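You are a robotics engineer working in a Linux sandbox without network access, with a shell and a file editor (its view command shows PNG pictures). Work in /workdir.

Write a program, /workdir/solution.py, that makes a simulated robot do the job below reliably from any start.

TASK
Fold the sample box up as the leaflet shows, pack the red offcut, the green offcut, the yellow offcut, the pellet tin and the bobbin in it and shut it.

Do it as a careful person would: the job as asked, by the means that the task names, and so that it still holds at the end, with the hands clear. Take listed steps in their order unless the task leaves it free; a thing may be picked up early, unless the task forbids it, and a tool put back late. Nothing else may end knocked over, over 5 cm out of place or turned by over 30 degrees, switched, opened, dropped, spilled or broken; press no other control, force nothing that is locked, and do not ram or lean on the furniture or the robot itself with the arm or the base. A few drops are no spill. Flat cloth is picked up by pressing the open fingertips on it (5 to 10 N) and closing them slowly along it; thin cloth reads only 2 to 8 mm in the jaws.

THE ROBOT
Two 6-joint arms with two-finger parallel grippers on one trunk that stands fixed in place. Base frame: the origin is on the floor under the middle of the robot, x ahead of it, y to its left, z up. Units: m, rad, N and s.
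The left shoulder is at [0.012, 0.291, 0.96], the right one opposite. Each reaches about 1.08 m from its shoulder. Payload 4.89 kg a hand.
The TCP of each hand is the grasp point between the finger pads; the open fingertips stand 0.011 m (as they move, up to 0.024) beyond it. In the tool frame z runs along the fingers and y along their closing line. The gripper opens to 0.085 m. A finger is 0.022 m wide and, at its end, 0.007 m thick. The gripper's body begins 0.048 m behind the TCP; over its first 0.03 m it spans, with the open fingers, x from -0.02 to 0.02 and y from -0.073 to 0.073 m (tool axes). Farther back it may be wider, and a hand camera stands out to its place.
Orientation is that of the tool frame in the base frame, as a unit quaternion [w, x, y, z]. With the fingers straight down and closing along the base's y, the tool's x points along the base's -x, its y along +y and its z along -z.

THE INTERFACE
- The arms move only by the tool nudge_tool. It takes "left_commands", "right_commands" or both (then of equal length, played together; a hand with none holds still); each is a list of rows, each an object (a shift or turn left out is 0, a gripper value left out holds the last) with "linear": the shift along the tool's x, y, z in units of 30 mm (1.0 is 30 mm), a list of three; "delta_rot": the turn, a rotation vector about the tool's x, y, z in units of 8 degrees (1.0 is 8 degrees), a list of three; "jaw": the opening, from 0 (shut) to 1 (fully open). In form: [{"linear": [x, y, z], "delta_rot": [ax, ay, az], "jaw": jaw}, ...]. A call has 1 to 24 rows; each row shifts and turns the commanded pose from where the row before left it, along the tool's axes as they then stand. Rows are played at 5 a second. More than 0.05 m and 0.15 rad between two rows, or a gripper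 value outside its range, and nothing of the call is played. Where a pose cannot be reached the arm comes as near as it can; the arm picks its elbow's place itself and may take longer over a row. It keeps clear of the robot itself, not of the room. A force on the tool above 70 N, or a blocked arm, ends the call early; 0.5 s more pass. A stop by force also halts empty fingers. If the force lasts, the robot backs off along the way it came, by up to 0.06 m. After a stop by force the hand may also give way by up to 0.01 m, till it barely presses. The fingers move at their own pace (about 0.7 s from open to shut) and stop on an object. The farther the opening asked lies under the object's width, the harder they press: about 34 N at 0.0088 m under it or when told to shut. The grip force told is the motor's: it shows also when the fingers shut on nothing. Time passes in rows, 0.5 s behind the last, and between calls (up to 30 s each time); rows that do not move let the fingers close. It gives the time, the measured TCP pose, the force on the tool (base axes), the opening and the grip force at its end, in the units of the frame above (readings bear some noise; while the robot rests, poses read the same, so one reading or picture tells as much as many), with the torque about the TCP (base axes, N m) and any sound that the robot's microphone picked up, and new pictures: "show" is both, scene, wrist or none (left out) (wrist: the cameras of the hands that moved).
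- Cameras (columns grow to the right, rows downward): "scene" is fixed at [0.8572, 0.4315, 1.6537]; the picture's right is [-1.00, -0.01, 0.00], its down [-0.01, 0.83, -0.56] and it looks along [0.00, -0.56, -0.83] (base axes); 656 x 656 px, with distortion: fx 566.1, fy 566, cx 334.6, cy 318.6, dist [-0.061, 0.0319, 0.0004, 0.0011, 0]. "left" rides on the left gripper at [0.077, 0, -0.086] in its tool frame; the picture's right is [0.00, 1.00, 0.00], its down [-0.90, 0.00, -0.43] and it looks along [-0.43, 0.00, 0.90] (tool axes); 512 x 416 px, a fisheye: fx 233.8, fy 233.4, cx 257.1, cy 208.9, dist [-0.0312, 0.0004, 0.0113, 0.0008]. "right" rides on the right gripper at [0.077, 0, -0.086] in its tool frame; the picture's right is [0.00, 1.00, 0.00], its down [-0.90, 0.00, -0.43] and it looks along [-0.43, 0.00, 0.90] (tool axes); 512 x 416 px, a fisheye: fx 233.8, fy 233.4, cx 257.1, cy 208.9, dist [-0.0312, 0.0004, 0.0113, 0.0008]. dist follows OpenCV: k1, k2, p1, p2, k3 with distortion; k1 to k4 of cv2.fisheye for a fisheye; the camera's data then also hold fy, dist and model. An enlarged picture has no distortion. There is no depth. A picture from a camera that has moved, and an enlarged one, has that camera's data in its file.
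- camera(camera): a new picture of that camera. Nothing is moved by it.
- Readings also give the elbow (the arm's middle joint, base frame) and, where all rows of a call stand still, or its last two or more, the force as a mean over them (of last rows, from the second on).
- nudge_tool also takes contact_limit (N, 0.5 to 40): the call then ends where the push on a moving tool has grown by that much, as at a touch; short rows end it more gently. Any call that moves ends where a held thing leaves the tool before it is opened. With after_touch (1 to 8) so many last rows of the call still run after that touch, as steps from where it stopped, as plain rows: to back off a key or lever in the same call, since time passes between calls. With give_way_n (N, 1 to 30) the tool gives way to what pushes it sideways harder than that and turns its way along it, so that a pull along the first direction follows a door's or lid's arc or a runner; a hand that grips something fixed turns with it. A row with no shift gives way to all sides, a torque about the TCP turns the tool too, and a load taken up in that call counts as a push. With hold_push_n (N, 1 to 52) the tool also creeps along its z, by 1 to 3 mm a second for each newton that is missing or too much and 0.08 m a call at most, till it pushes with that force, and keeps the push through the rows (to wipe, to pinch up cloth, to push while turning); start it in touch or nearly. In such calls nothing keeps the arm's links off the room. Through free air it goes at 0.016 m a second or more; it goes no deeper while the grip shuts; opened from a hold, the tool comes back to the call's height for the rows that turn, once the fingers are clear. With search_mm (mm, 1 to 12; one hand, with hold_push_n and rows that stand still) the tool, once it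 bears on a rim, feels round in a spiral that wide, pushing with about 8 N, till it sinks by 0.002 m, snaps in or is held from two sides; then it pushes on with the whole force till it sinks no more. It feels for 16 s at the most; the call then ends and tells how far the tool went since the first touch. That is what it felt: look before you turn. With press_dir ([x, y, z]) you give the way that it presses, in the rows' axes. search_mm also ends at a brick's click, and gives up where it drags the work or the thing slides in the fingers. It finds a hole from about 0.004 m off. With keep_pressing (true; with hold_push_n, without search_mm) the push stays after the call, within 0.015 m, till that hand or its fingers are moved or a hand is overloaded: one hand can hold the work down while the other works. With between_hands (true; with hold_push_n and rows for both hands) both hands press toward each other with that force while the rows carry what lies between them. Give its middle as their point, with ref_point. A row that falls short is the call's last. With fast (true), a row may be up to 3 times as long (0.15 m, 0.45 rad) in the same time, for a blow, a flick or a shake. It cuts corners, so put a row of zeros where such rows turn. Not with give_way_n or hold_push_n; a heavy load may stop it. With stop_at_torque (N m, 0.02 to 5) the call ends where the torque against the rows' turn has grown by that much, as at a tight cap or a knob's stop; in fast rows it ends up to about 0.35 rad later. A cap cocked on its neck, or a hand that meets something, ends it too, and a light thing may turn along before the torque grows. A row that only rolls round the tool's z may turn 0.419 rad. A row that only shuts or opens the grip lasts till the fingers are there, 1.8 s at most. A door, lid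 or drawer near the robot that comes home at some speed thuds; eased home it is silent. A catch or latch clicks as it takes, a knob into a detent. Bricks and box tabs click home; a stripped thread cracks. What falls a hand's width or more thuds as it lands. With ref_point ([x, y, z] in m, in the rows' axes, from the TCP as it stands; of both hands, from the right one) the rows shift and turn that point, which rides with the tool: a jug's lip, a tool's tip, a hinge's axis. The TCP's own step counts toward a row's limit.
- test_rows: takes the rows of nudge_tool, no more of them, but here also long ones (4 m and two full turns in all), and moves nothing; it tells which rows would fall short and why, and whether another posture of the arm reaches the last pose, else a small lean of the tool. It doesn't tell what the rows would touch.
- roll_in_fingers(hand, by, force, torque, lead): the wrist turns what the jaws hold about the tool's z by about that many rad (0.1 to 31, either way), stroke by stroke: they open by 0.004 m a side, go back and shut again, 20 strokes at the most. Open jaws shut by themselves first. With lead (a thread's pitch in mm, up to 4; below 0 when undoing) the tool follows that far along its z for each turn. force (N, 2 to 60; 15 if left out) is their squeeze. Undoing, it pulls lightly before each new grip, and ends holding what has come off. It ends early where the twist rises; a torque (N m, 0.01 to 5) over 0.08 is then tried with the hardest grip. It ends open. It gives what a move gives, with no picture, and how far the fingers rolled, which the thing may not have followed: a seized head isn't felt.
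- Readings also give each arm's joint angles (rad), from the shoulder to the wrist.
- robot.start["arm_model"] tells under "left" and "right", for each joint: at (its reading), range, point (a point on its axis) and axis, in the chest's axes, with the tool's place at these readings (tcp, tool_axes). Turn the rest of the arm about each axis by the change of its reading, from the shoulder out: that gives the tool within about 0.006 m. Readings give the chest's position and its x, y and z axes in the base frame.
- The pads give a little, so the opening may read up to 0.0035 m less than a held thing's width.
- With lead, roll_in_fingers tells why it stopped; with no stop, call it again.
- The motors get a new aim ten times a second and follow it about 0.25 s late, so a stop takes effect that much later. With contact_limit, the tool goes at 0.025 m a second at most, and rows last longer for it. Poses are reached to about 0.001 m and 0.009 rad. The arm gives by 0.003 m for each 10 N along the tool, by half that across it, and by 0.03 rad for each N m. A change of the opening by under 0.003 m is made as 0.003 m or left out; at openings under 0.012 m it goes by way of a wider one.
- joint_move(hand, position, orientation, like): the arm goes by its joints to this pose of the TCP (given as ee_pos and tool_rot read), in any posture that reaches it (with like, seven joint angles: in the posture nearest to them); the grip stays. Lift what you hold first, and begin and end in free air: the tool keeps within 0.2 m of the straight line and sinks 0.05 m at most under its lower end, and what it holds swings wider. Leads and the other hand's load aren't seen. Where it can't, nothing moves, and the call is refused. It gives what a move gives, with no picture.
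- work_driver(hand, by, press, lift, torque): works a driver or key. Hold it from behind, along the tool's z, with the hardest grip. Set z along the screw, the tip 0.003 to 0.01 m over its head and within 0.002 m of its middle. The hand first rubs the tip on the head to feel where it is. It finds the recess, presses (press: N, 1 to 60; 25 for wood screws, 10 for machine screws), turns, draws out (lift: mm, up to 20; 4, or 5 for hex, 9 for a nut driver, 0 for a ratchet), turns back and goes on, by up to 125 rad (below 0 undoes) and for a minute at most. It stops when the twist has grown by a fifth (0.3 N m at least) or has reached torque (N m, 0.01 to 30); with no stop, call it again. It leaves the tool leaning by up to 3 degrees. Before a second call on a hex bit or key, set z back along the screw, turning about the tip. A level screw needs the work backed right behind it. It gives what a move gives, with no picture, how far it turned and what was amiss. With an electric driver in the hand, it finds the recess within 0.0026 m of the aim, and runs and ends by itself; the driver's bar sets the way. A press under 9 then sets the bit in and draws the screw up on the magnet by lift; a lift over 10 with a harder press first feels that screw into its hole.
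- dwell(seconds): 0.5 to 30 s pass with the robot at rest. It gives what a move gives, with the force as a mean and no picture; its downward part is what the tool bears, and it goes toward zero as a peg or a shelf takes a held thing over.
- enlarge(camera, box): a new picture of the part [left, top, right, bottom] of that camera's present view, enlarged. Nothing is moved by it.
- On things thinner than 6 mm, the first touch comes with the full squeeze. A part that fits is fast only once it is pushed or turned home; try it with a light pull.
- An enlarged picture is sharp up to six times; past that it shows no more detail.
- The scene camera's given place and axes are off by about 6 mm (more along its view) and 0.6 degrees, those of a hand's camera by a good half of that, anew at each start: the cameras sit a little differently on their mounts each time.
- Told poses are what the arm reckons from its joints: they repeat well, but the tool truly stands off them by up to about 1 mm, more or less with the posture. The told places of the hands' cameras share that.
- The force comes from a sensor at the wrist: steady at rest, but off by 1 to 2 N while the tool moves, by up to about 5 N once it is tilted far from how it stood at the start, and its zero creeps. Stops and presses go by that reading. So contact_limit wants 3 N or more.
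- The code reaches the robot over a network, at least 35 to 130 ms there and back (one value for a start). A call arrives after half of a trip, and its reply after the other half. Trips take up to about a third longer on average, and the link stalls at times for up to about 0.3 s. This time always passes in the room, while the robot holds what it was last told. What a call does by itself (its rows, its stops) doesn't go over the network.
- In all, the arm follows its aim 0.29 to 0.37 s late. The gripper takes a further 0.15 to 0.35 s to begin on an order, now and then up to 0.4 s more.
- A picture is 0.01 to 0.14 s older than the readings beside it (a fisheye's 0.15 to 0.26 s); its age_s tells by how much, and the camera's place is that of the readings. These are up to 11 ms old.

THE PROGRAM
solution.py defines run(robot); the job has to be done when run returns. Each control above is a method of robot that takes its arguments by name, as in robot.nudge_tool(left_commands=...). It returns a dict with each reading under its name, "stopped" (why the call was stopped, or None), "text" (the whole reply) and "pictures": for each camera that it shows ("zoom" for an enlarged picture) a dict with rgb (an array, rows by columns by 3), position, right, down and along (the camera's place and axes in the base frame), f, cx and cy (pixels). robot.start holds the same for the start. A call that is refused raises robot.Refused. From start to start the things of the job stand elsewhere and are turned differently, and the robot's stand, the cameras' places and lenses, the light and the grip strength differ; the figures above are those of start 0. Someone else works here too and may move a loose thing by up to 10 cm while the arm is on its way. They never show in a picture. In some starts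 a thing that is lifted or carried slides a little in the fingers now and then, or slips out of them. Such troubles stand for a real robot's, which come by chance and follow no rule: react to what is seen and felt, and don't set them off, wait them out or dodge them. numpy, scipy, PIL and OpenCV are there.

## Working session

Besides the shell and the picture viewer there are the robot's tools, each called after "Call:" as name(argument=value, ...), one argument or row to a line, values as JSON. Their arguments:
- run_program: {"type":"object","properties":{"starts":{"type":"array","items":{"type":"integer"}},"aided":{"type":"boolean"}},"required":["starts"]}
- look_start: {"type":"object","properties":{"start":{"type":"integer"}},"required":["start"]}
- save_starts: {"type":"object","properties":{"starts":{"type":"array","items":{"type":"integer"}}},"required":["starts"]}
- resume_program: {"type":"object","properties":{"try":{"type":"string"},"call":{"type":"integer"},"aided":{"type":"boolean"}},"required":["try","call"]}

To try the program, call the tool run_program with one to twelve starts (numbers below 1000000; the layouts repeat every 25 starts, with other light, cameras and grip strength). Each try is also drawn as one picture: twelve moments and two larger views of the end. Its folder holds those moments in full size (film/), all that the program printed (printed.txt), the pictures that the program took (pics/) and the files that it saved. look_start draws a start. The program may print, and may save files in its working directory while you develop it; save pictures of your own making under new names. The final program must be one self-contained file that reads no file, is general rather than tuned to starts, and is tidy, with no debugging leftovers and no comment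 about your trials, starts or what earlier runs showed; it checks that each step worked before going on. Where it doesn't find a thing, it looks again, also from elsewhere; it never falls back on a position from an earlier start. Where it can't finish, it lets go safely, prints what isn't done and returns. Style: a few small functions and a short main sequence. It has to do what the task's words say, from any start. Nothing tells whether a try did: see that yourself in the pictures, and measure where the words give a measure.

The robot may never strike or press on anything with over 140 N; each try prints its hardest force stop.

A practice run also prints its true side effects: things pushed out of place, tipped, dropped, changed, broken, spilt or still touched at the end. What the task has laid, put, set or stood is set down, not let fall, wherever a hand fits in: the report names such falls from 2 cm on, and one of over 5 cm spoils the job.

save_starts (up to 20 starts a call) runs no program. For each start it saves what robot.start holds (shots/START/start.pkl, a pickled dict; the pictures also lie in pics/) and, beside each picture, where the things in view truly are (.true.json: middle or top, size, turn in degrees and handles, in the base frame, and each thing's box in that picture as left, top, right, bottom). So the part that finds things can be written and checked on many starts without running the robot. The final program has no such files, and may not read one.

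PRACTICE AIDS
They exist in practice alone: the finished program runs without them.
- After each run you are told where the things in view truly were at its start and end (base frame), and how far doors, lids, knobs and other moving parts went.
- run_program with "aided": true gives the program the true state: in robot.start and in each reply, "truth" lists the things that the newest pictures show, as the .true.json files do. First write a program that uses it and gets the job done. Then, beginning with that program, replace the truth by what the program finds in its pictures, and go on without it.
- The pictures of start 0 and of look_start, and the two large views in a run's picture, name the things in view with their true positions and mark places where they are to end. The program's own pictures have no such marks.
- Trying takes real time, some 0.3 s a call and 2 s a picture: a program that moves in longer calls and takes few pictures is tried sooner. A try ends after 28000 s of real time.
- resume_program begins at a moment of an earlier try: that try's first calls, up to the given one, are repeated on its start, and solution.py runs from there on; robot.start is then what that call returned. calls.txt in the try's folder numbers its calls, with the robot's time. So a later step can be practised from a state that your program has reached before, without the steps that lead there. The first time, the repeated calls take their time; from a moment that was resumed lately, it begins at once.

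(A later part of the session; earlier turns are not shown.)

```bash
cd /workdir; cat src/d_job.py src/e_fold.py
```

```text
# ---------------------------------------------------------------- the workplace

PLAN = Grid((0, 70), (500, 560), 4)


def distance_outside_blank():
    """For each place round the flat blank (box frame), its distance from the room that folding needs."""
    inside = np.zeros((len(PLAN.x), len(PLAN.y)), np.uint8)
    wrist_room = along_outline(vec((-100, 280, 0), (-65, 280, 0), (-65, 375, 0), (-100, 375, 0)), 50)[0]
    for outline in [panel.rim for panel in PANELS.values()] + [wrist_room]:
        cv2.fillPoly(inside, [np.round(PLAN.index(outline)[:, ::-1]).astype(np.int32)], 1)
    return cv2.distanceTransform(1 - inside, cv2.DIST_L2, 5) * PLAN.cell


OUTSIDE = distance_outside_blank()


def gap_to(box, points):
    return PLAN.lookup(OUTSIDE, box.to_local(points))


class Job:
    """The two hands, and what is known of the box, the things and the table."""

    def __init__(self, robot):
        self.left, self.right = Hand(robot, 'left', BACK), Hand(robot, 'right', FRONT)
        self.hands = self.left, self.right
        self.box, self.things = Box((780, 0, 0), 740), things_to_pack()
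        self.firm = {'floor'}   # creases that can no longer move
        self.edge = None        # x of the table's near edge
        self.free = None        # for each cell of BENCH, the distance to anything that is not bare table
        self.leaflet = None     # and the distance to the leaflet

    def other(self, hand):
        return self.right if hand is self.left else self.left

    def go(self, hand, goal):
        """Travel to a waypoint, high enough to clear the things and the parts of the box along the way."""
        rim, a, b = self.box.rim(), hand.aim[0][:2], goal[0][:2]
        along = np.clip((rim[:, :2] - a) @ (b - a) / max((b - a) @ (b - a), 1), 0, 1)
        close = np.linalg.norm(rim[:, :2] - a - np.outer(along, b - a), axis=1) < 105
        hand.travel(goal, max([self.box.table + 30, *rim[close, 2]]) + (42 if hand.load is None else 54))

    def release(self, hand):
        if hand.pinning is not None:
            hand.rise(90)

    def stand_aside(self, hand):
        self.release(hand)
        if self.box.to_local(hand.aim[0])[1] * hand.end < 290:
            self.go(hand, self.box.aim((-60, 310 * hand.end, 200), upright(hand.end * Y), OPEN))

    def recognise(self, view, creases=(), yaws=range(-40, 41, 4)):
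        """Update the box from a picture; 'creases' may have been folded since. Returns whether it was seen well."""
        loose = [name for name, angle in self.box.angles.items() if (angle or name in creases) and name not in self.firm]
        for lost in (False, True):
            box = search_box(view, self.box, self.box.pose[2] + np.array(yaws)) if lost else self.box
            for name in loose if lost else creases:
                box = scan_angle(view, box, name)
            box, count, share = fit_box([view], box, dict.fromkeys(loose, 5))
            if count >= 35 and share > 0.55 and view.misfit(box) < 0.03:
                self.box = box.changed(angles={name: 0.0 for name in creases if box.angles[name] < 5})
                return True
        return False

    def look(self, hand, *creases, y=None):
        """Measure the box with this hand's camera, from elsewhere if it does not show well."""
        y = 70 * hand.end if y is None else y
        for x, z in ((-10, 160), (-60, 230), (-120, 320)):
            self.go(hand, self.box.aim((x, y, z), upright(hand.end * Y), OPEN))
            if self.recognise(hand.view(self.box.table), creases):
                return
        raise Trouble('the box is not seen well')

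    def survey_views(self):
        """Pictures of the whole bench, from one pair of viewpoints after another."""
        for x, y, lean in ((680, 270, 10), (740, 380, 20), (620, 170, 0)):
            for hand in self.hands:
                self.release(hand)
                self.go(hand, (vec(x, y * hand.end, 1090), turn(Y, -lean) @ upright(-X), OPEN))
            yield [hand.view(self.box.table) for hand in self.hands]

    def survey(self, wanted):
        """Find the wanted things and the bare table."""
        missing, bare = list(wanted), 0
        for views in self.survey_views():
            bare = np.maximum(bare, np.max([view.from_above('table', BENCH, self.box.table) for view in views], axis=0))
            for thing in list(missing):
                score, foot, yaw = max((find_thing(view, thing, BENCH, self.box.table) for view in views), key=lambda f: f[0])
                if score > SEEN:
                    thing.foot, thing.yaw = foot, yaw
                    missing.remove(thing)
            if not missing:
                bare = cv2.medianBlur((bare > 0.5).astype(np.uint8), 3)
                self.edge = BENCH.x[np.argmax(bare.mean(1) > 0.25)]
                self.free = cv2.distanceTransform(bare, cv2.DIST_L2, 5) * BENCH.cell
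                covered = (1 - bare) * (BENCH.x[:, None] > self.edge + 100) * (gap_to(self.box, BENCH.points(0)) > 10)
                large = cv2.morphologyEx(covered.astype(np.uint8), cv2.MORPH_OPEN, np.ones((21, 21)))
                self.leaflet = cv2.distanceTransform(1 - large, cv2.DIST_L2, 5) * BENCH.cell
                return
        raise Unfinished(f'the {missing[0].name} is not found')

    def find_blank(self):
        for views in self.survey_views():
            if any(self.recognise(view, yaws=range(-180, 180, 5)) for view in views):
                for hand, view in zip(self.hands, views):
                    hand.tint = view.tint
                return
        raise Unfinished('the box is not found')

    def feel_table(self):
        """Take the table's height from a touch on the floor of the blank."""
        hand = min(self.hands, key=lambda h: h.arm.radius(self.box.origin))
        self.go(hand, self.box.aim((-40, 20 * hand.end, 120), upright(-X), OPEN))
        self.recognise(hand.view(self.box.table))
        self.go(hand, self.box.aim((-40, 20 * hand.end, 25), upright(-X)))
        if not hand.move(self.box.aim((-40, 20 * hand.end, -25), upright(-X)), step=4, contact_limit=6):
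            raise Trouble('the table is not felt')
        self.box = Box(self.box.pose, hand.tip()[2] - CARD, self.box.angles)
        hand.rise(60)

    def calibrate(self):
        """Find how each camera sits on its hand, from pictures of the flat blank taken from three sides."""
        views, centre = [], np.minimum(self.box.to_base((0, 50, 0))[:2], (730, np.inf))
        for hand in sorted(self.hands, key=lambda h: h.aim[0][2]):
            self.stand_aside(self.other(hand))
            for camera_side, height in ((-hand.end * Y, 130), (-X, 250), (hand.end * Y, 170)):
                self.go(hand, (vec(*centre, self.box.table + height), upright(camera_side), OPEN))
                views.append(hand.view(self.box.table))
        box, count, share = fit_box(views, self.box, {}, [hand.mount for hand in self.hands])
        if count < 300 or share < 0.8 or max(view.misfit(box) for view in views) > 0.02:
            for hand in self.hands:
                hand.mount[:] = 0
            self.find_blank()
            raise Trouble('the pictures of the blank do not agree')
        self.box = box

    def stretch(self, box, hand):
        """How far past easy reach the folding goes if this hand raises the sides."""
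        spots = [(hand, 123, 25 * hand.end), (self.right, 89, -42), (self.left, 89, 42), (self.left, 111, 240)]
        return max(h.arm.radius(box.to_base((x, y, 0))) for h, x, y in spots) - REACH

    def side_hand(self):
        return min(self.hands, key=lambda hand: self.stretch(self.box, hand))

    def loose_things(self):
        return [thing for thing in self.things if not thing.packed]

    def in_the_way(self, goal):
        """The things that the blank would brush on its way to this pose, or that would hinder the folding there."""
        path = [(self.box.changed(self.box.pose + (goal.pose - self.box.pose) * t), gap)
                for t, gap in ((0.25, 3), (0.5, 6), (0.75, 10), (1, 26))]
        return [thing for thing in self.loose_things()
                if any(gap_to(box, thing.spine()).min() < thing.width / 2 + gap for box, gap in path)]

    def awkwardness(self, box):
        """Zero for a pose within easy reach, square to the robot and well on the table."""
        overhang = self.edge - box.to_base([(-92, -82, 0), (-92, 283, 0)])[:, 0].min()
        return (8 * max(min(self.stretch(box, hand) for hand in self.hands), 0) + 3 * max(overhang + 10, 0)
                + 10 * max(abs(box.pose[2]) - 10, 0))

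    def work_pose(self):
        poses = [self.box.changed(pose) for pose in product(range(690, 790, 10), range(-130, 131, 10), range(-10, 11, 5))]
        return min(poses + [self.box], key=lambda box: self.awkwardness(box) + 100 * len(self.in_the_way(box))
                   + 0.2 * np.linalg.norm((box.pose - self.box.pose) * (1, 1, 3))
                   + 0.5 * min(self.stretch(box, hand) for hand in self.hands))

    def slide(self, goal):
        """Press on the floor of the box with the open fingertips and draw it to the goal."""
        hand = min(self.hands, key=lambda h: h.arm.radius(self.box.origin) + h.arm.radius(goal.origin))
        self.stand_aside(self.other(hand))

        def tips(share, z):
            return self.box.changed(self.box.pose + (goal.pose - self.box.pose) * share).aim((-15, 25, z), upright(-X), OPEN)

        for _ in range(5):
            self.look(hand, y=-10 * hand.end)
            distance = np.linalg.norm((goal.pose - self.box.pose) * (1, 1, 2))
            if distance < 13:
                return
            self.go(hand, tips(0, 14))
            if not hand.move(tips(0, -5), step=3, contact_limit=4) or self.box.to_local(hand.tip())[2] > 7:
                raise Trouble('the floor of the box is not felt where it should be')
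            z, end = self.box.to_local(hand.tip())[2] - 5, 1 + 12 / distance   # the fingers give before the box follows
            hand.move(*[tips(share * end, z) for share in (0, 0.25, 0.5, 0.75, 1, 1)], step=10)
            hand.move(tips(end, 60))
            self.box = goal
        raise Trouble('the box does not slide')

    def pin(self, hand, y, force, axes=None):
        """Hold the box down with this hand's shut fingers at (0, y), the hand leaning out of the other's way."""
        if hand.pinning == y and np.linalg.norm(self.box.to_local(hand.tip()) - (0, y, 3)) < 15:
            return
        self.stand_aside(self.other(hand))
        self.release(hand)
        self.look(hand)
        axes = turn(X, -35 * hand.end) @ upright(-X) if axes is None else axes
        self.go(hand, self.box.aim((0, y, 55), axes))
        hand.descend(self.box.aim((0, y, 14), axes))
        hand.press(force)
        hand.pinning = y
        if abs(self.box.to_local(hand.tip())[2] - 7) > 6:
            raise Trouble('the box is not pinned')

    def recover(self):
        """Take both hands off the work: the working one first, then the one that holds the box down."""
        for hand in sorted(self.hands, key=lambda h: h.pinning is not None):
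            hand.sync()
            if hand.load is not None:
                put_back(self, hand)
            if hand.opening() > hand.aim[2] + 2:
                hand.grip(min(OPEN, hand.opening() + 30))
            height = self.box.to_local(hand.tip())[2]
            if height < 120:
                hand.rise(130 - height)


def attempt(job, what, action, *arguments, tries=3):
    """Do one step; after trouble, clear the hands and begin it again from what is then seen."""
    for _ in range(tries):
        try:
            return action(job, *arguments)
        except Trouble as trouble:
            print(f'{what}: {trouble}')
            job.recover()
    raise Unfinished(f'{what} did not succeed')


def get_ready(job):
    job.find_blank()
    job.survey(job.things)
    job.feel_table()
    job.calibrate()


def make_room(job):
    """Bring the blank to where both hands can work on it, and put aside what lies in the way."""
    goal = job.work_pose()
    for thing in job.in_the_way(goal):
        put_aside(job, thing, goal)
    job.slide(goal)


# ---------------------------------------------------------------- folding

class Crease:
    """Waypoints for folding a panel with one open finger: d is the distance out from the crease, z the height."""

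    def __init__(self, box, name, along, camera_side, width=OPEN):
        self.box, self.out, self.width, self.level = box, PANELS[name].out, width, upright(camera_side)
        self.foot = PANELS[name].hinge * (1, 1, 0) + along * abs(PANELS[name].axis)
        self.outer = np.sign(self.level[:, 1] @ self.out)

    def at(self, d, z, lean=4, width=None, finger=1):
        """The tip of the outer finger (or, with finger=-1, the inner one) at (d, z); the hand leans outward."""
        width = self.width if width is None else width
        axes = turn(np.cross(Z, self.out), lean) @ self.level
        return self.box.aim(self.foot + d * self.out + z * Z, axes, width, finger * self.outer * width / 2)

    def arc(self, radius, angle, lean=4, centre=0):
        d, z = radius * cos_sin(angle)
        return self.at(centre + d, CARD / 2 + z, lean)


def pry(job, hand, crease, length, centre=0):
    """Press a fingertip against the edge of a flat panel and carry it up, so that it stays ajar."""
    job.go(hand, crease.at(centre + length + 8, 40))
    hand.descend(crease.at(centre + length + 8, 7))
    for _ in range(3):
        unloaded = hand.force()
        hand.move(*[crease.at(centre + length + d, -2.5) for d in (8, 1, -7)],
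                  *[crease.arc(length - 7, angle, centre=centre) for angle in range(0, 51, 5)], step=5)
        push = (hand.force() - unloaded) @ job.box.axes @ crease.out
        hand.move(crease.arc(length, 42, centre=centre), crease.arc(length + 6, 30, centre=centre),
                  crease.at(centre + length + 6, 3), step=10)
        if push > 3:
            return
    raise Trouble('the edge slips off the finger')


def fold(job, hand, name, least, action, y=None):
    """Fold one panel, unless it stands already, and see that it has stayed up by at least so much."""
    job.look(hand, name, y=y)
    if job.box.angles[name] < least:
        job.box = job.box.changed(angles=action())
        job.look(hand, name, y=y)
    if job.box.angles[name] < least:
        raise Trouble(f'the {name} stands at only {job.box.angles[name]:.0f} degrees')


def raise_side(job, hand, sx):
    """Card springs back, so the side is bent in as far as it goes."""
    def action():
        crease = Crease(job.box, side(sx), 25 * hand.end, hand.end * Y)
        pry(job, hand, crease, 49.2)
        hand.move(*[crease.at(*p) for p in ((45, 4), (41, 9), (34, 14), (19, 22), (4, 29), (-10, 33))],
                  crease.arc(37, 115), step=12)
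        hand.move(*[crease.arc(37, angle) for angle in range(118, 155, 3)], contact_limit=9)
        hand.move(*[(hand.aim[0] - 2 * Z - 2 * job.box.axes @ crease.out, *hand.aim[1:])] * 16)
        hand.move(crease.at(-5, 33), crease.at(22, 33), crease.at(22, 75), step=12)
        return {side(sx): 79}

    job.pin(job.other(hand), -38 * hand.end, 40)
    fold(job, hand, side(sx), 66, action)


def turn_ear(job, hand, sx):
    """Sweep an ear round with shut fingers, then pinch it toward its side wall so that it stays square."""
    def finger(x, y, width, z=24):
        return job.box.aim((sx * (x + width / 2), hand.end * y, z), upright(hand.end * Y), width)

    def action():
        job.go(hand, finger(128, 116, 0, 62))
        hand.descend(finger(128, 116, 0, 15))
        hand.move(*[finger(x, y, 0, 15) for x, y in ((103, 116), (83, 118), (67, 112), (57, 99))], step=10)
        hand.move(*[finger(x, 99, width) for x, width in ((57, 14), (56, 28), (54, 42), (52, 56), (52, 56), (52, 56))],
                  *[finger(*p) for p in ((52, 88, 56), (52, 70, 52), (56, 55, 42), (65, 45, 30))], step=8)
        pinch = [(69, 42, 23.5)] if hand.end == FRONT else [(76, 42, 18), (86, 42, 7), (89, 42, 0)]
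        hand.move(*[finger(*p) for p in pinch + pinch[-1:] * 10], step=8)
        caught = hand.end == FRONT or hand.opening() > 6
        hand.move(*[finger(*p) for p in [(55, 42, 45)] * 2 + [(44, 42, 50), (43, 20, 50), (43, 20, 50), (58, 20, 50)]], step=8)
        hand.move(finger(58, 20, 50, 80))
        return {ear(sx, hand.end): (88 if hand.end == FRONT else 97) * caught}

    job.pin(job.other(hand), -38 * hand.end, 40)
    fold(job, hand, ear(sx, hand.end), 70, action)


def raise_front_wall(job):
    """Pry up the far end of the front strip, get a finger under it and bend the wall upright."""
    hand = job.right

    def action():
        crease = Crease(job.box, 'front wall', 0, -X)
        pry(job, hand, crease, 55, centre=48.5)
        hand.move(crease.arc(51, 1.5, centre=48.5),
                  *[crease.arc(48 - a / 8, a - 2, 4 + a / 6, centre=48.5) for a in range(8, 65, 8)],
                  crease.at(54, 30, 18), crease.at(58, 18, 32), crease.at(56, 6, 40), step=8)
        hand.move(crease.at(50, 6, 40), *[crease.arc(49, a, 40) for a in range(10, 51, 8)],
                  *[crease.arc(*p, 40) for p in ((47, 60), (43, 70), (38, 80))], *[crease.at(1, 30, 40)] * 14, step=6)
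        hand.move(crease.at(30, 30, 30), crease.at(70, 45, 10), crease.at(75, 110, 0), step=15)
        return {'front wall': 44, 'wall top': 20, 'inner wall': 3}

    job.pin(job.left, 50, 40)
    fold(job, hand, 'front wall', 30, action, y=-110)


def square_sides(job):
    """Rock both sides upright: the left fingertips press the ends of the back ears down and follow them inward."""
    def tips(z, width=OPEN):
        return job.box.aim((0, 74, z), upright(Y), width)

    job.stand_aside(job.right)
    job.release(job.left)
    job.look(job.left)
    job.go(job.left, tips(66))
    if min(job.box.angles[side(sx)] for sx in (NEAR, FAR)) < 77:
        job.left.move(tips(40), tips(40), tips(56), step=3)
    job.left.move(tips(50), tips(47, 80), tips(44, 75), tips(42, 71), tips(42, 71), step=3)
    job.left.pinning, clamped = 74, job.box.changed(angles={side(NEAR): 88, side(FAR): 88})
    job.box = clamped
    job.look(job.right, side(NEAR), side(FAR), y=-130)
    if min(job.box.angles[side(sx)] for sx in (NEAR, FAR)) < 84:
        raise Trouble('the sides do not stand upright')
    job.box = clamped


def pinch_front_wall(job):
    """Squeeze the foot of the inner wall against the front wall, which brings its tabs over their slots."""
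    hand = job.right
    for _ in range(3):
        hand.move(*[job.box.aim((0, y, z), upright(-X), width) for y, z, width in (
            (-69, 4, 28), (-71, 4.5, 22), (-74, 5, 14), (-78, 6, 0), (-78, 6, 0), (-78, 6, 0), (-78, 6, 0))])
        if 7 < hand.opening() < 12:
            hand.grip(22)
            return hand.move(job.box.aim((0, -78, 64), upright(-X), 22), step=12)
    hand.grip(OPEN)
    job.box = job.box.changed(angles={'front wall': 50, 'wall top': 50, 'inner wall': 50})
    raise Trouble('the inner wall has not rolled in')


def roll_front_wall(job):
    """Roll the inner wall over the ears with one finger while the other backs the front wall."""
    def inner(d, z, lean, width=None):
        return crease.at(d, z, lean, width or (3 - d) / cos_sin(lean)[0], finger=-1)

    square_sides(job)
    hand, crease = job.right, Crease(job.box, 'front wall', 0, -X)
    job.go(hand, inner(85, 110, 20, 60))
    hand.move(inner(80, 72, 35, 60))
    hand.move(*[inner(d, z, 35, 60) for d, z in ((57, 66), (38, 73), (20, 77), (0, 76))], inner(-18, 69, 35, 55),
              inner(-30, 61, 33, 48), step=6)
    hand.move(*[inner(*p) for p in ((-36, 52, 30), (-37, 43, 26), (-36, 35, 22), (-36, 29, 17), (-34, 21, 11),
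                                    (-31, 13, 5), (-29, 7, 0), (-29, 4, 0))], step=4)
    job.release(job.left)
    pinch_front_wall(job)
    job.box = job.box.changed(angles={'front wall': 90, 'wall top': 70, 'inner wall': 109})


def latch_front_wall(job):
    """Press the top of the rolled wall until its tabs click into the slots."""
    hand = job.right
    job.stand_aside(job.left)
    for x in (0, -45, 45):
        job.go(hand, job.box.aim((x, -76, 64), upright(-X)))
        hand.move(job.box.aim((x, -76, 28), upright(-X)), step=3, contact_limit=28)
        hand.move(job.box.aim((x, -76, 80), upright(-X)))
        if hand.clicks:
            latched = {'front wall': 89.5, 'wall top': 94.5, 'inner wall': 84.7, side(NEAR): 90.8, side(FAR): 90.8,
                       ear(NEAR, FRONT): 90, ear(FAR, FRONT): 90}
            job.box = job.box.changed(angles=latched)
            job.firm.update(latched)
            return job.look(hand)
    job.look(hand)
    job.go(hand, job.box.aim((0, -72, 64), upright(-X), 40))
    hand.descend(job.box.aim((0, -72, 8), upright(-X), 40))
    pinch_front_wall(job)
    raise Trouble('the tabs have not clicked')


def crease_lid(job, name):
    """Bend a wing flat, so that it stays square, or the flap less far, so that it will press on the front wall."""
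    hand, is_flap = job.left, name == 'flap'
    way = [(41, 3), (36, 7), (30, 11), (17, 18), (4, 25)]
    way += [(-6, 27)] if is_flap else [(-10, 28), (-20, 23), (-26, 16), (-29, 8), (-30, 2)]

    def action():
        place = (0, -X) if is_flap else (243, Y)
        pry(job, hand, Crease(job.box, name, *place), 41.7)
        crease = Crease(job.box, name, *place, width=45)
        job.go(hand, crease.at(52, 45))
        hand.descend(crease.at(50, 6))
        hand.move(crease.at(50, 3), *[crease.at(*p) for p in way + way[-1:] * 14], step=8)
        hand.move(*[crease.at(*p) for p in ([(22, 30), (22, 80)] if is_flap else [(-26, 16), (-12, 28), (10, 32), (10, 80)])],
                  step=12)
        return {name: 58 if is_flap else 98}

    job.pin(job.right, 175, 40)
    fold(job, hand, name, 48 if is_flap else 88, action, y=290)


def raise_back_wall(job):
    """Take the lid by its near wing and swing it up with the back wall; it then stays ajar."""
    hand = job.left

    def on_wing(angle, width=0, back=0):
        swing, axes = turn(X, angle), turn(Y, 6) @ turn(X, -45) @ upright(Y)
        tip = PANELS['back wall'].hinge + swing @ (vec(-83.3, 144, 17) - back * axes[:, 2])
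        return (*job.box.aim(tip, swing @ axes)[:2], width)

    job.pin(job.right, -25, 20, turn(X, 25) @ upright(-Y))
    job.look(hand, 'back wall', y=200)
    angle = job.box.angles['back wall']
    job.go(hand, on_wing(angle, 30, 60))
    hand.descend(on_wing(angle, 30))
    hand.grip(0)
    if not 1.5 < hand.opening() < 6:
        raise Trouble('the wing is not in the fingers')
    hand.move(*[on_wing(a) for a in [*np.arange(angle, 90, 5), *[90] * 10, *range(85, 44, -5)]])
    hand.grip(30)
    hand.move(on_wing(45, 30, 60), step=20)
    job.box = job.box.changed(angles={'back wall': 35})
    job.look(hand, 'back wall', y=130)
    if job.box.angles['back wall'] < 22:
        raise Trouble('the back wall has not stayed up')


def fold_box(job):
    first = job.side_hand()
    for sx in (NEAR, FAR):
        attempt(job, f'raising the {side(sx)}', raise_side, first, sx)
    for hand, sx in product((first, job.other(first)), (FAR, NEAR)):
        attempt(job, f'turning in the {ear(sx, hand.end)}', turn_ear, hand, sx)
    attempt(job, 'raising the front wall', raise_front_wall)
    attempt(job, 'rolling in the front wall', roll_front_wall)
    attempt(job, 'latching the front wall', latch_front_wall)
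    for name in (wing(NEAR), wing(FAR), 'flap'):
        attempt(job, f'folding the {name}', crease_lid, name)
    attempt(job, 'raising the back wall', raise_back_wall)
```

```bash
cd /workdir; cat src/b_vision.py
```

```text
# ---------------------------------------------------------------- seeing

# Colours as (log red/green, log blue/green), counted from the colour of the table.
HUES = {'table': (0, 0), 'card': (0.32, -0.39), 'grey': (0.2, -0.14), 'red': (1.0, -0.17),
        'green': (-0.38, -0.47), 'yellow': (0.32, -1.05), 'blue': (-0.2, 0.45)}


# The part of a hand camera's picture that its own open fingers never cover.
OFF_HAND = np.ones((416, 512), np.float32)
for sign in (-1, 1):
    cv2.fillPoly(OFF_HAND, [np.array([(257 + sign * u, v) for u, v in (
        (0, 335), (66, 335), (70, 228), (100, 228), (135, 275), (215, 280), (260, 420), (0, 420))])], 0)


class View:
    """A hand camera's picture, with the camera's pose and a mask for each colour."""

    def __init__(self, picture, mount, tint, table):
        self.picture, self.mount = picture, mount
        self.told_axes = np.column_stack([picture[key] for key in ('right', 'down', 'along')])
        rgb = picture['rgb'].astype(np.float32) + 4
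        smooth = cv2.GaussianBlur(rgb, (0, 0), 0.6)
        hue = np.log(smooth[..., ::2] / smooth[..., 1:2])
        self.tint = self.table_tint(hue, table) if tint is None else tint
        nearest = np.argmin([((hue - self.tint - h) ** 2).sum(-1) for h in HUES.values()], axis=0)
        lit = smooth.max(-1) > 42
        self.mask = {name: ((nearest == i) & lit).astype(np.float32) for i, name in enumerate(HUES)}
        self.mask['white'] = self.mask['grey'] * (smooth[..., 1] > 0.75 * np.percentile(smooth[..., 1][lit], 75))
        self.mask['pink'] = self.pink(hue - self.tint, lit)
        self.ground = self.mask['table'] + self.mask['grey'] * OFF_HAND
        self.warmth = (rgb[..., 0] / np.exp(self.tint[0]) - rgb[..., 2] / np.exp(self.tint[1])).astype(np.float32)

    def table_tint(self, hue, table):
        """The table's colour in this camera: the commonest one that has the card's colour beside it."""
        ground = np.dstack([*np.meshgrid(np.arange(650, 1000, 4), np.arange(-500, 400, 4)), np.full((225, 88), table)])
        pixels = self.project(ground)
        bright = self.sample(self.picture['rgb'][..., 1], pixels) > 70
        counts, edges, _ = np.histogram2d(*self.sample(hue, pixels)[bright].T, bins=200, range=[(-1, 1)] * 2)
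        counts = cv2.GaussianBlur(counts, (0, 0), 2)
        card = np.roll(counts, [-round(100 * h) for h in HUES['card']], axis=(0, 1))
        return edges[list(np.unravel_index(np.argmax(counts * (card + 0.01)), counts.shape))] + 0.005

    def pink(self, hue, lit):
        """Whatever is reddish, except the copper wire next to the bobbin's blue."""
        reddish = (hue @ (1, 0.8) > 0.23) & (hue[..., 0] > 0.3) & lit
        bobbin = cv2.dilate(cv2.erode(self.mask['blue'], np.ones((2, 2))), np.ones((10, 10))) > 0
        patches = cv2.connectedComponents((reddish | bobbin).astype(np.uint8))[1]
        return (reddish & ~np.isin(patches, patches[bobbin])).astype(np.float32)

    def camera(self):
        """Position and axes of the camera, corrected by the error of its mount (mm, degrees)."""
        return (1000 * np.asarray(self.picture['position']) + self.told_axes @ self.mount[:3],
                self.told_axes @ cv2.Rodrigues(np.radians(self.mount[3:]))[0])

    def project(self, points):
        position, axes = self.camera()
        q, lens = (points - position) @ axes, self.picture
        radius = np.hypot(q[..., 0], q[..., 1]) + 1e-9
        angle = np.minimum(np.arctan2(radius, q[..., 2]), 1.5)
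        scale = angle * np.polyval([*lens['dist'][::-1], 1], angle ** 2) / radius
        return np.stack([lens['cx'] + lens['f'] * scale * q[..., 0], lens['cy'] + lens['fy'] * scale * q[..., 1]], -1)

    @staticmethod
    def sample(image, pixels):
        return cv2.remap(image, pixels.astype(np.float32), None, cv2.INTER_LINEAR)

    def from_above(self, colour, grid, height):
        """The mask of a colour, as it falls on a level plane."""
        return self.sample(self.mask[colour], self.project(grid.points(height)))

    def silhouette(self, box):
        mask = np.zeros(self.warmth.shape, np.uint8)
        frames = box.frames()
        for name, panel in PANELS.items():
            axes, shift = frames[name]
            for depth in (-CARD / 2, 0, CARD / 2):
                outline = self.project((panel.rim + depth * Z) @ axes.T + shift)
                cv2.fillPoly(mask, [np.round(outline * 16).astype(np.int32)], 1, shift=4)
        return mask

    def agreement(self, box):
        """Card pixels that the box's silhouette covers, less the background pixels that it covers."""
        return float((self.silhouette(box) * (self.mask['card'] - self.mask['table'] - self.mask['grey'] / 2)).sum())

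    def misfit(self, box):
        """Table seen well inside the box's silhouette and card seen well outside it, per card seen inside."""
        covered = self.silhouette(box)
        inside, near, around = (change(covered, np.ones((size, size))) for change, size in (
            (cv2.erode, 5), (cv2.dilate, 5), (cv2.dilate, 41)))
        card = self.mask['card']
        return ((self.mask['table'] * inside).sum() + (card * (around - near)).sum()) / ((card * covered).sum() + 1)

    def edge_matches(self, box, reach):
        """For each panel: points of its silhouette edges, the nearby card-to-table edge pixels, and their normals."""
        covered, frames, position = self.silhouette(box), box.frames(), self.camera()[0]
        steps = np.arange(-reach - 4, reach + 4.1, 0.5)
        matches = []
        for name, panel in PANELS.items():
            axes, shift = frames[name]
            sight = (position - shift) @ axes - panel.middles
            edge_on = np.sign((sight * panel.normals).sum(1))
            flat = panel.middles - np.outer(edge_on * np.sign(sight[:, 2]), Z * CARD / 2)
            pixels, ahead, inward = (self.project(p @ axes.T + shift) for p in (
                flat, flat + np.cross(Z, panel.normals), panel.middles - panel.normals * CARD / 2))
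            normals = (ahead - pixels)[:, ::-1] * (1, -1)
            normals *= (np.sign(((pixels - inward) * normals).sum(1)) / np.linalg.norm(normals, axis=1))[:, None]
            lines = pixels[:, None] + steps[:, None] * normals[:, None]
            free = ~self.sample(covered, lines)[:, (steps > 2) & (steps < 5.5)].any(1)
            card, ground, warmth = (self.sample(m, lines) for m in (self.mask['card'], self.ground, self.warmth))
            edge = (card[:, :-16] + card[:, 3:-13] > 1.5) & (ground[:, 13:-3] + ground[:, 16:] > 1.5)
            drop = np.where(edge, warmth[:, 6:-10] - warmth[:, 10:-6], 0)
            found = free & (drop.max(1) > 4)
            if found.any():
                weight = np.maximum(drop - 0.5 * drop.max(1, keepdims=True), 0)[found]
                offset = weight @ steps[8:-8] / weight.sum(1)
                matches.append((name, flat[found], pixels[found] + offset[:, None] * normals[found], normals[found]))
        return matches


class Grid:
    """A level raster round a centre; its rows run along x, its columns along y."""

    def __init__(self, centre, half, cell):
        self.cell = cell
        self.x, self.y = (c + np.arange(-h, h + cell / 2, cell) for c, h in zip(centre, half))

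    def points(self, height):
        x, y = np.meshgrid(self.x, self.y, indexing='ij')
        return np.dstack([x, y, np.full_like(x, height)])

    def index(self, points):
        return (points[..., :2] - (self.x[0], self.y[0])) / self.cell

    def lookup(self, image, points):
        row, column = np.moveaxis(np.round(self.index(points)).astype(int), -1, 0)
        return image[np.clip(row, 0, len(self.x) - 1), np.clip(column, 0, len(self.y) - 1)]

    def peak(self, score):
        row, column = np.unravel_index(np.argmax(score), score.shape)
        return score[row, column], vec(self.x[row], self.y[column])


SEEN = 0.5   # the score from which a thing counts as seen
BENCH = Grid((860, 0), (380, 760), 4)


def search_box(view, box, yaws):
    """Coarse pose of the box: its outline from this viewpoint is tried all over the bench."""
    card, table = (view.from_above(colour, BENCH, box.table) for colour in ('card', 'table'))
    position, window, best = view.camera()[0], Grid((0, 0), (400, 400), BENCH.cell), (-np.inf, None)
    for yaw in yaws:
        turned = box.changed((*box.pose[:2], yaw))
        template, frames = np.zeros((len(window.x), len(window.y)), np.float32), turned.frames()
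        for name, panel in PANELS.items():
            ray = panel.rim @ frames[name][0].T + frames[name][1] - position
            shadow = position + ray * (box.table - position[2]) / np.minimum(ray[:, 2:], -20)
            cv2.fillPoly(template, [np.round(window.index(shadow - box.origin)[:, ::-1]).astype(np.int32)], 1)
        score, place = BENCH.peak(cv2.filter2D(card - table, -1, template, borderType=cv2.BORDER_CONSTANT))
        best = max(best, (score, (*place, yaw)), key=lambda b: b[0])
    return box.changed(best[1])


def scan_angle(view, box, name):
    """The box with this crease folded as far as best agrees with the picture."""
    trials = [box.changed(angles={name: angle}) for angle in (box.angles[name], *range(0, 111, 6))]
    return max(trials, key=lambda b: view.agreement(b) - 0.3 * abs(b.angles[name] - box.angles[name]))


def fit_box(views, box, slack, mounts=()):
    """Fit the pose, the creases named in slack (with their spread) and the given camera mounts to the card's edges.

    Returns the box, the number of edge points that lie on its outline, and their share of those found."""
    names, believed = list(slack), box
    start = np.r_[box.pose, [box.angles[n] for n in names], np.zeros(6 * len(mounts))]
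    spread = np.r_[30, 30, 10, [slack[n] for n in names], [4, 4, 4, 0.4, 0.4, 0.4] * len(mounts)]

    def unpack(values):
        for mount, value in zip(mounts, values[3 + len(names):].reshape(-1, 6)):
            mount[:] = value
        return believed.changed(values[:3], zip(names, values[3:]))

    def misses(values, matches):
        frames = unpack(values).frames()
        return np.concatenate([
            ((view.project(np.vstack([p @ frames[n][0].T + frames[n][1] for n, p, _, _ in found]))
              - np.vstack([m[2] for m in found])) * np.vstack([m[3] for m in found])).sum(1)
            for view, found in zip(views, matches) if found] + [np.zeros(0)])

    values = start
    for reach in (14, 8, 4, 3):
        matches = [view.edge_matches(unpack(values), reach) for view in views]
        soft = reach / 6
        values = least_squares(lambda v: np.r_[soft * np.arctan(misses(v, matches) / soft), (v - start) / spread],
                               values, x_scale=spread, max_nfev=12).x
    close = abs(misses(values, matches)) < 1.2
    return unpack(values), close.sum(), close.sum() / max(len(close), 1)


class Thing:
    """Something to be packed, and its place in the box. An offcut lies on its side; the others stand."""

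    def __init__(self, name, colour, width, height, slot):
        self.name, self.colour, self.width, self.height, self.slot = name, colour, width, height, vec(*slot, CARD)
        self.lying = 'offcut' in name
        self.foot, self.yaw, self.packed = None, 0.0, False

    def spine(self):
        """Points on the ground that the thing reaches half its width beyond."""
        return self.foot + np.outer(np.linspace(-42, 42, 5) * self.lying, turn(Z, self.yaw) @ X)

    def looks(self, offsets, yaw):
        """Its marks as seen from above: lists of (colour, region, weight), each of which sums to about 1 on it."""
        along, across = np.moveaxis(offsets[..., :2] @ turn(Z, yaw)[:2, :2], -1, 0)
        if self.lying:
            body = (abs(across) < 11) & (abs(along) < 49)
            label = body & (abs(along) < 17)
            return [[(self.colour, body & (along > 21), 1)], [(self.colour, body & (along < -21), 1)],
                    [('white', label, 1), (self.colour, label, -1)]]
        radius = np.hypot(along, across)
        ring = abs(radius - self.width / 2 - 6) < 4
        if self.colour == 'pink':
            return [[('pink', radius < 15, 1.5), ('red', radius < 5, -1.5), ('pink', ring, -4)]]
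        return [[(self.colour, radius < 22, 1), (self.colour, ring, -1)]]


def things_to_pack():
    return [Thing('red offcut', 'red', 24, 24, (-25, 42)), Thing('green offcut', 'green', 24, 24, (-25, 3)),
            Thing('yellow offcut', 'yellow', 24, 24, (-25, -36)), Thing('pellet tin', 'pink', 44, 30, (52, -31)),
            Thing('bobbin', 'blue', 46, 30, (52, 32))]


def find_thing(view, thing, grid, ground):
    """How well the thing shows in the picture (about 0.5 to 1 if it does), its foot and its yaw."""
    level = ground + (thing.height / 2 if thing.lying else thing.height)
    maps = {colour: view.from_above(colour, grid, level) for colour in {thing.colour, 'white', 'red'}}
    window, best = Grid((0, 0), (60, 60), grid.cell).points(0), (0, None, 0)

    def share(colour, region):
        return cv2.filter2D(maps[colour], -1, region / region.sum(dtype=np.float32), borderType=cv2.BORDER_CONSTANT)

    for yaw in range(-90, 90, 6) if thing.lying else (0,):
        marks = [sum(weight * share(colour, region) for colour, region, weight in mark) for mark in thing.looks(window, yaw)]
        score, place = grid.peak(0.7 * np.min(marks, axis=0) + 0.3 * np.mean(marks, axis=0))
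        best = max(best, (score, place, yaw), key=lambda b: b[0])
    score, place, yaw = best
    if score < 0.1:
        return 0, None, 0
    fine = Grid(place, (66, 66), 1)
    colour, points = view.from_above(thing.colour, fine, level), fine.points(level)
    for _ in range(2):
        spots = [colour * cv2.dilate(mark[0][1].astype(np.uint8), np.ones((11, 11))) + 1e-9
                 for mark in thing.looks(points[..., :2] - place, yaw)[:2]]
        middles = [np.average(points, axis=(0, 1), weights=np.dstack([spot] * 3))[:2] for spot in spots]
        place = np.mean(middles, axis=0)
        yaw = np.degrees(np.arctan2(*(middles[0] - middles[-1])[::-1]))
    if thing.lying:
        # The upper side of a cylinder, which is the one seen, seems shifted along it away from the camera.
        axis, sight = cos_sin(yaw), vec(*place, level) - view.camera()[0]
        place = place - axis * 9.4 * (sight[:2] @ axis) / np.hypot(sight[2], sight[:2] @ cos_sin(yaw + 90))
    return score, vec(*place, ground), yaw
```

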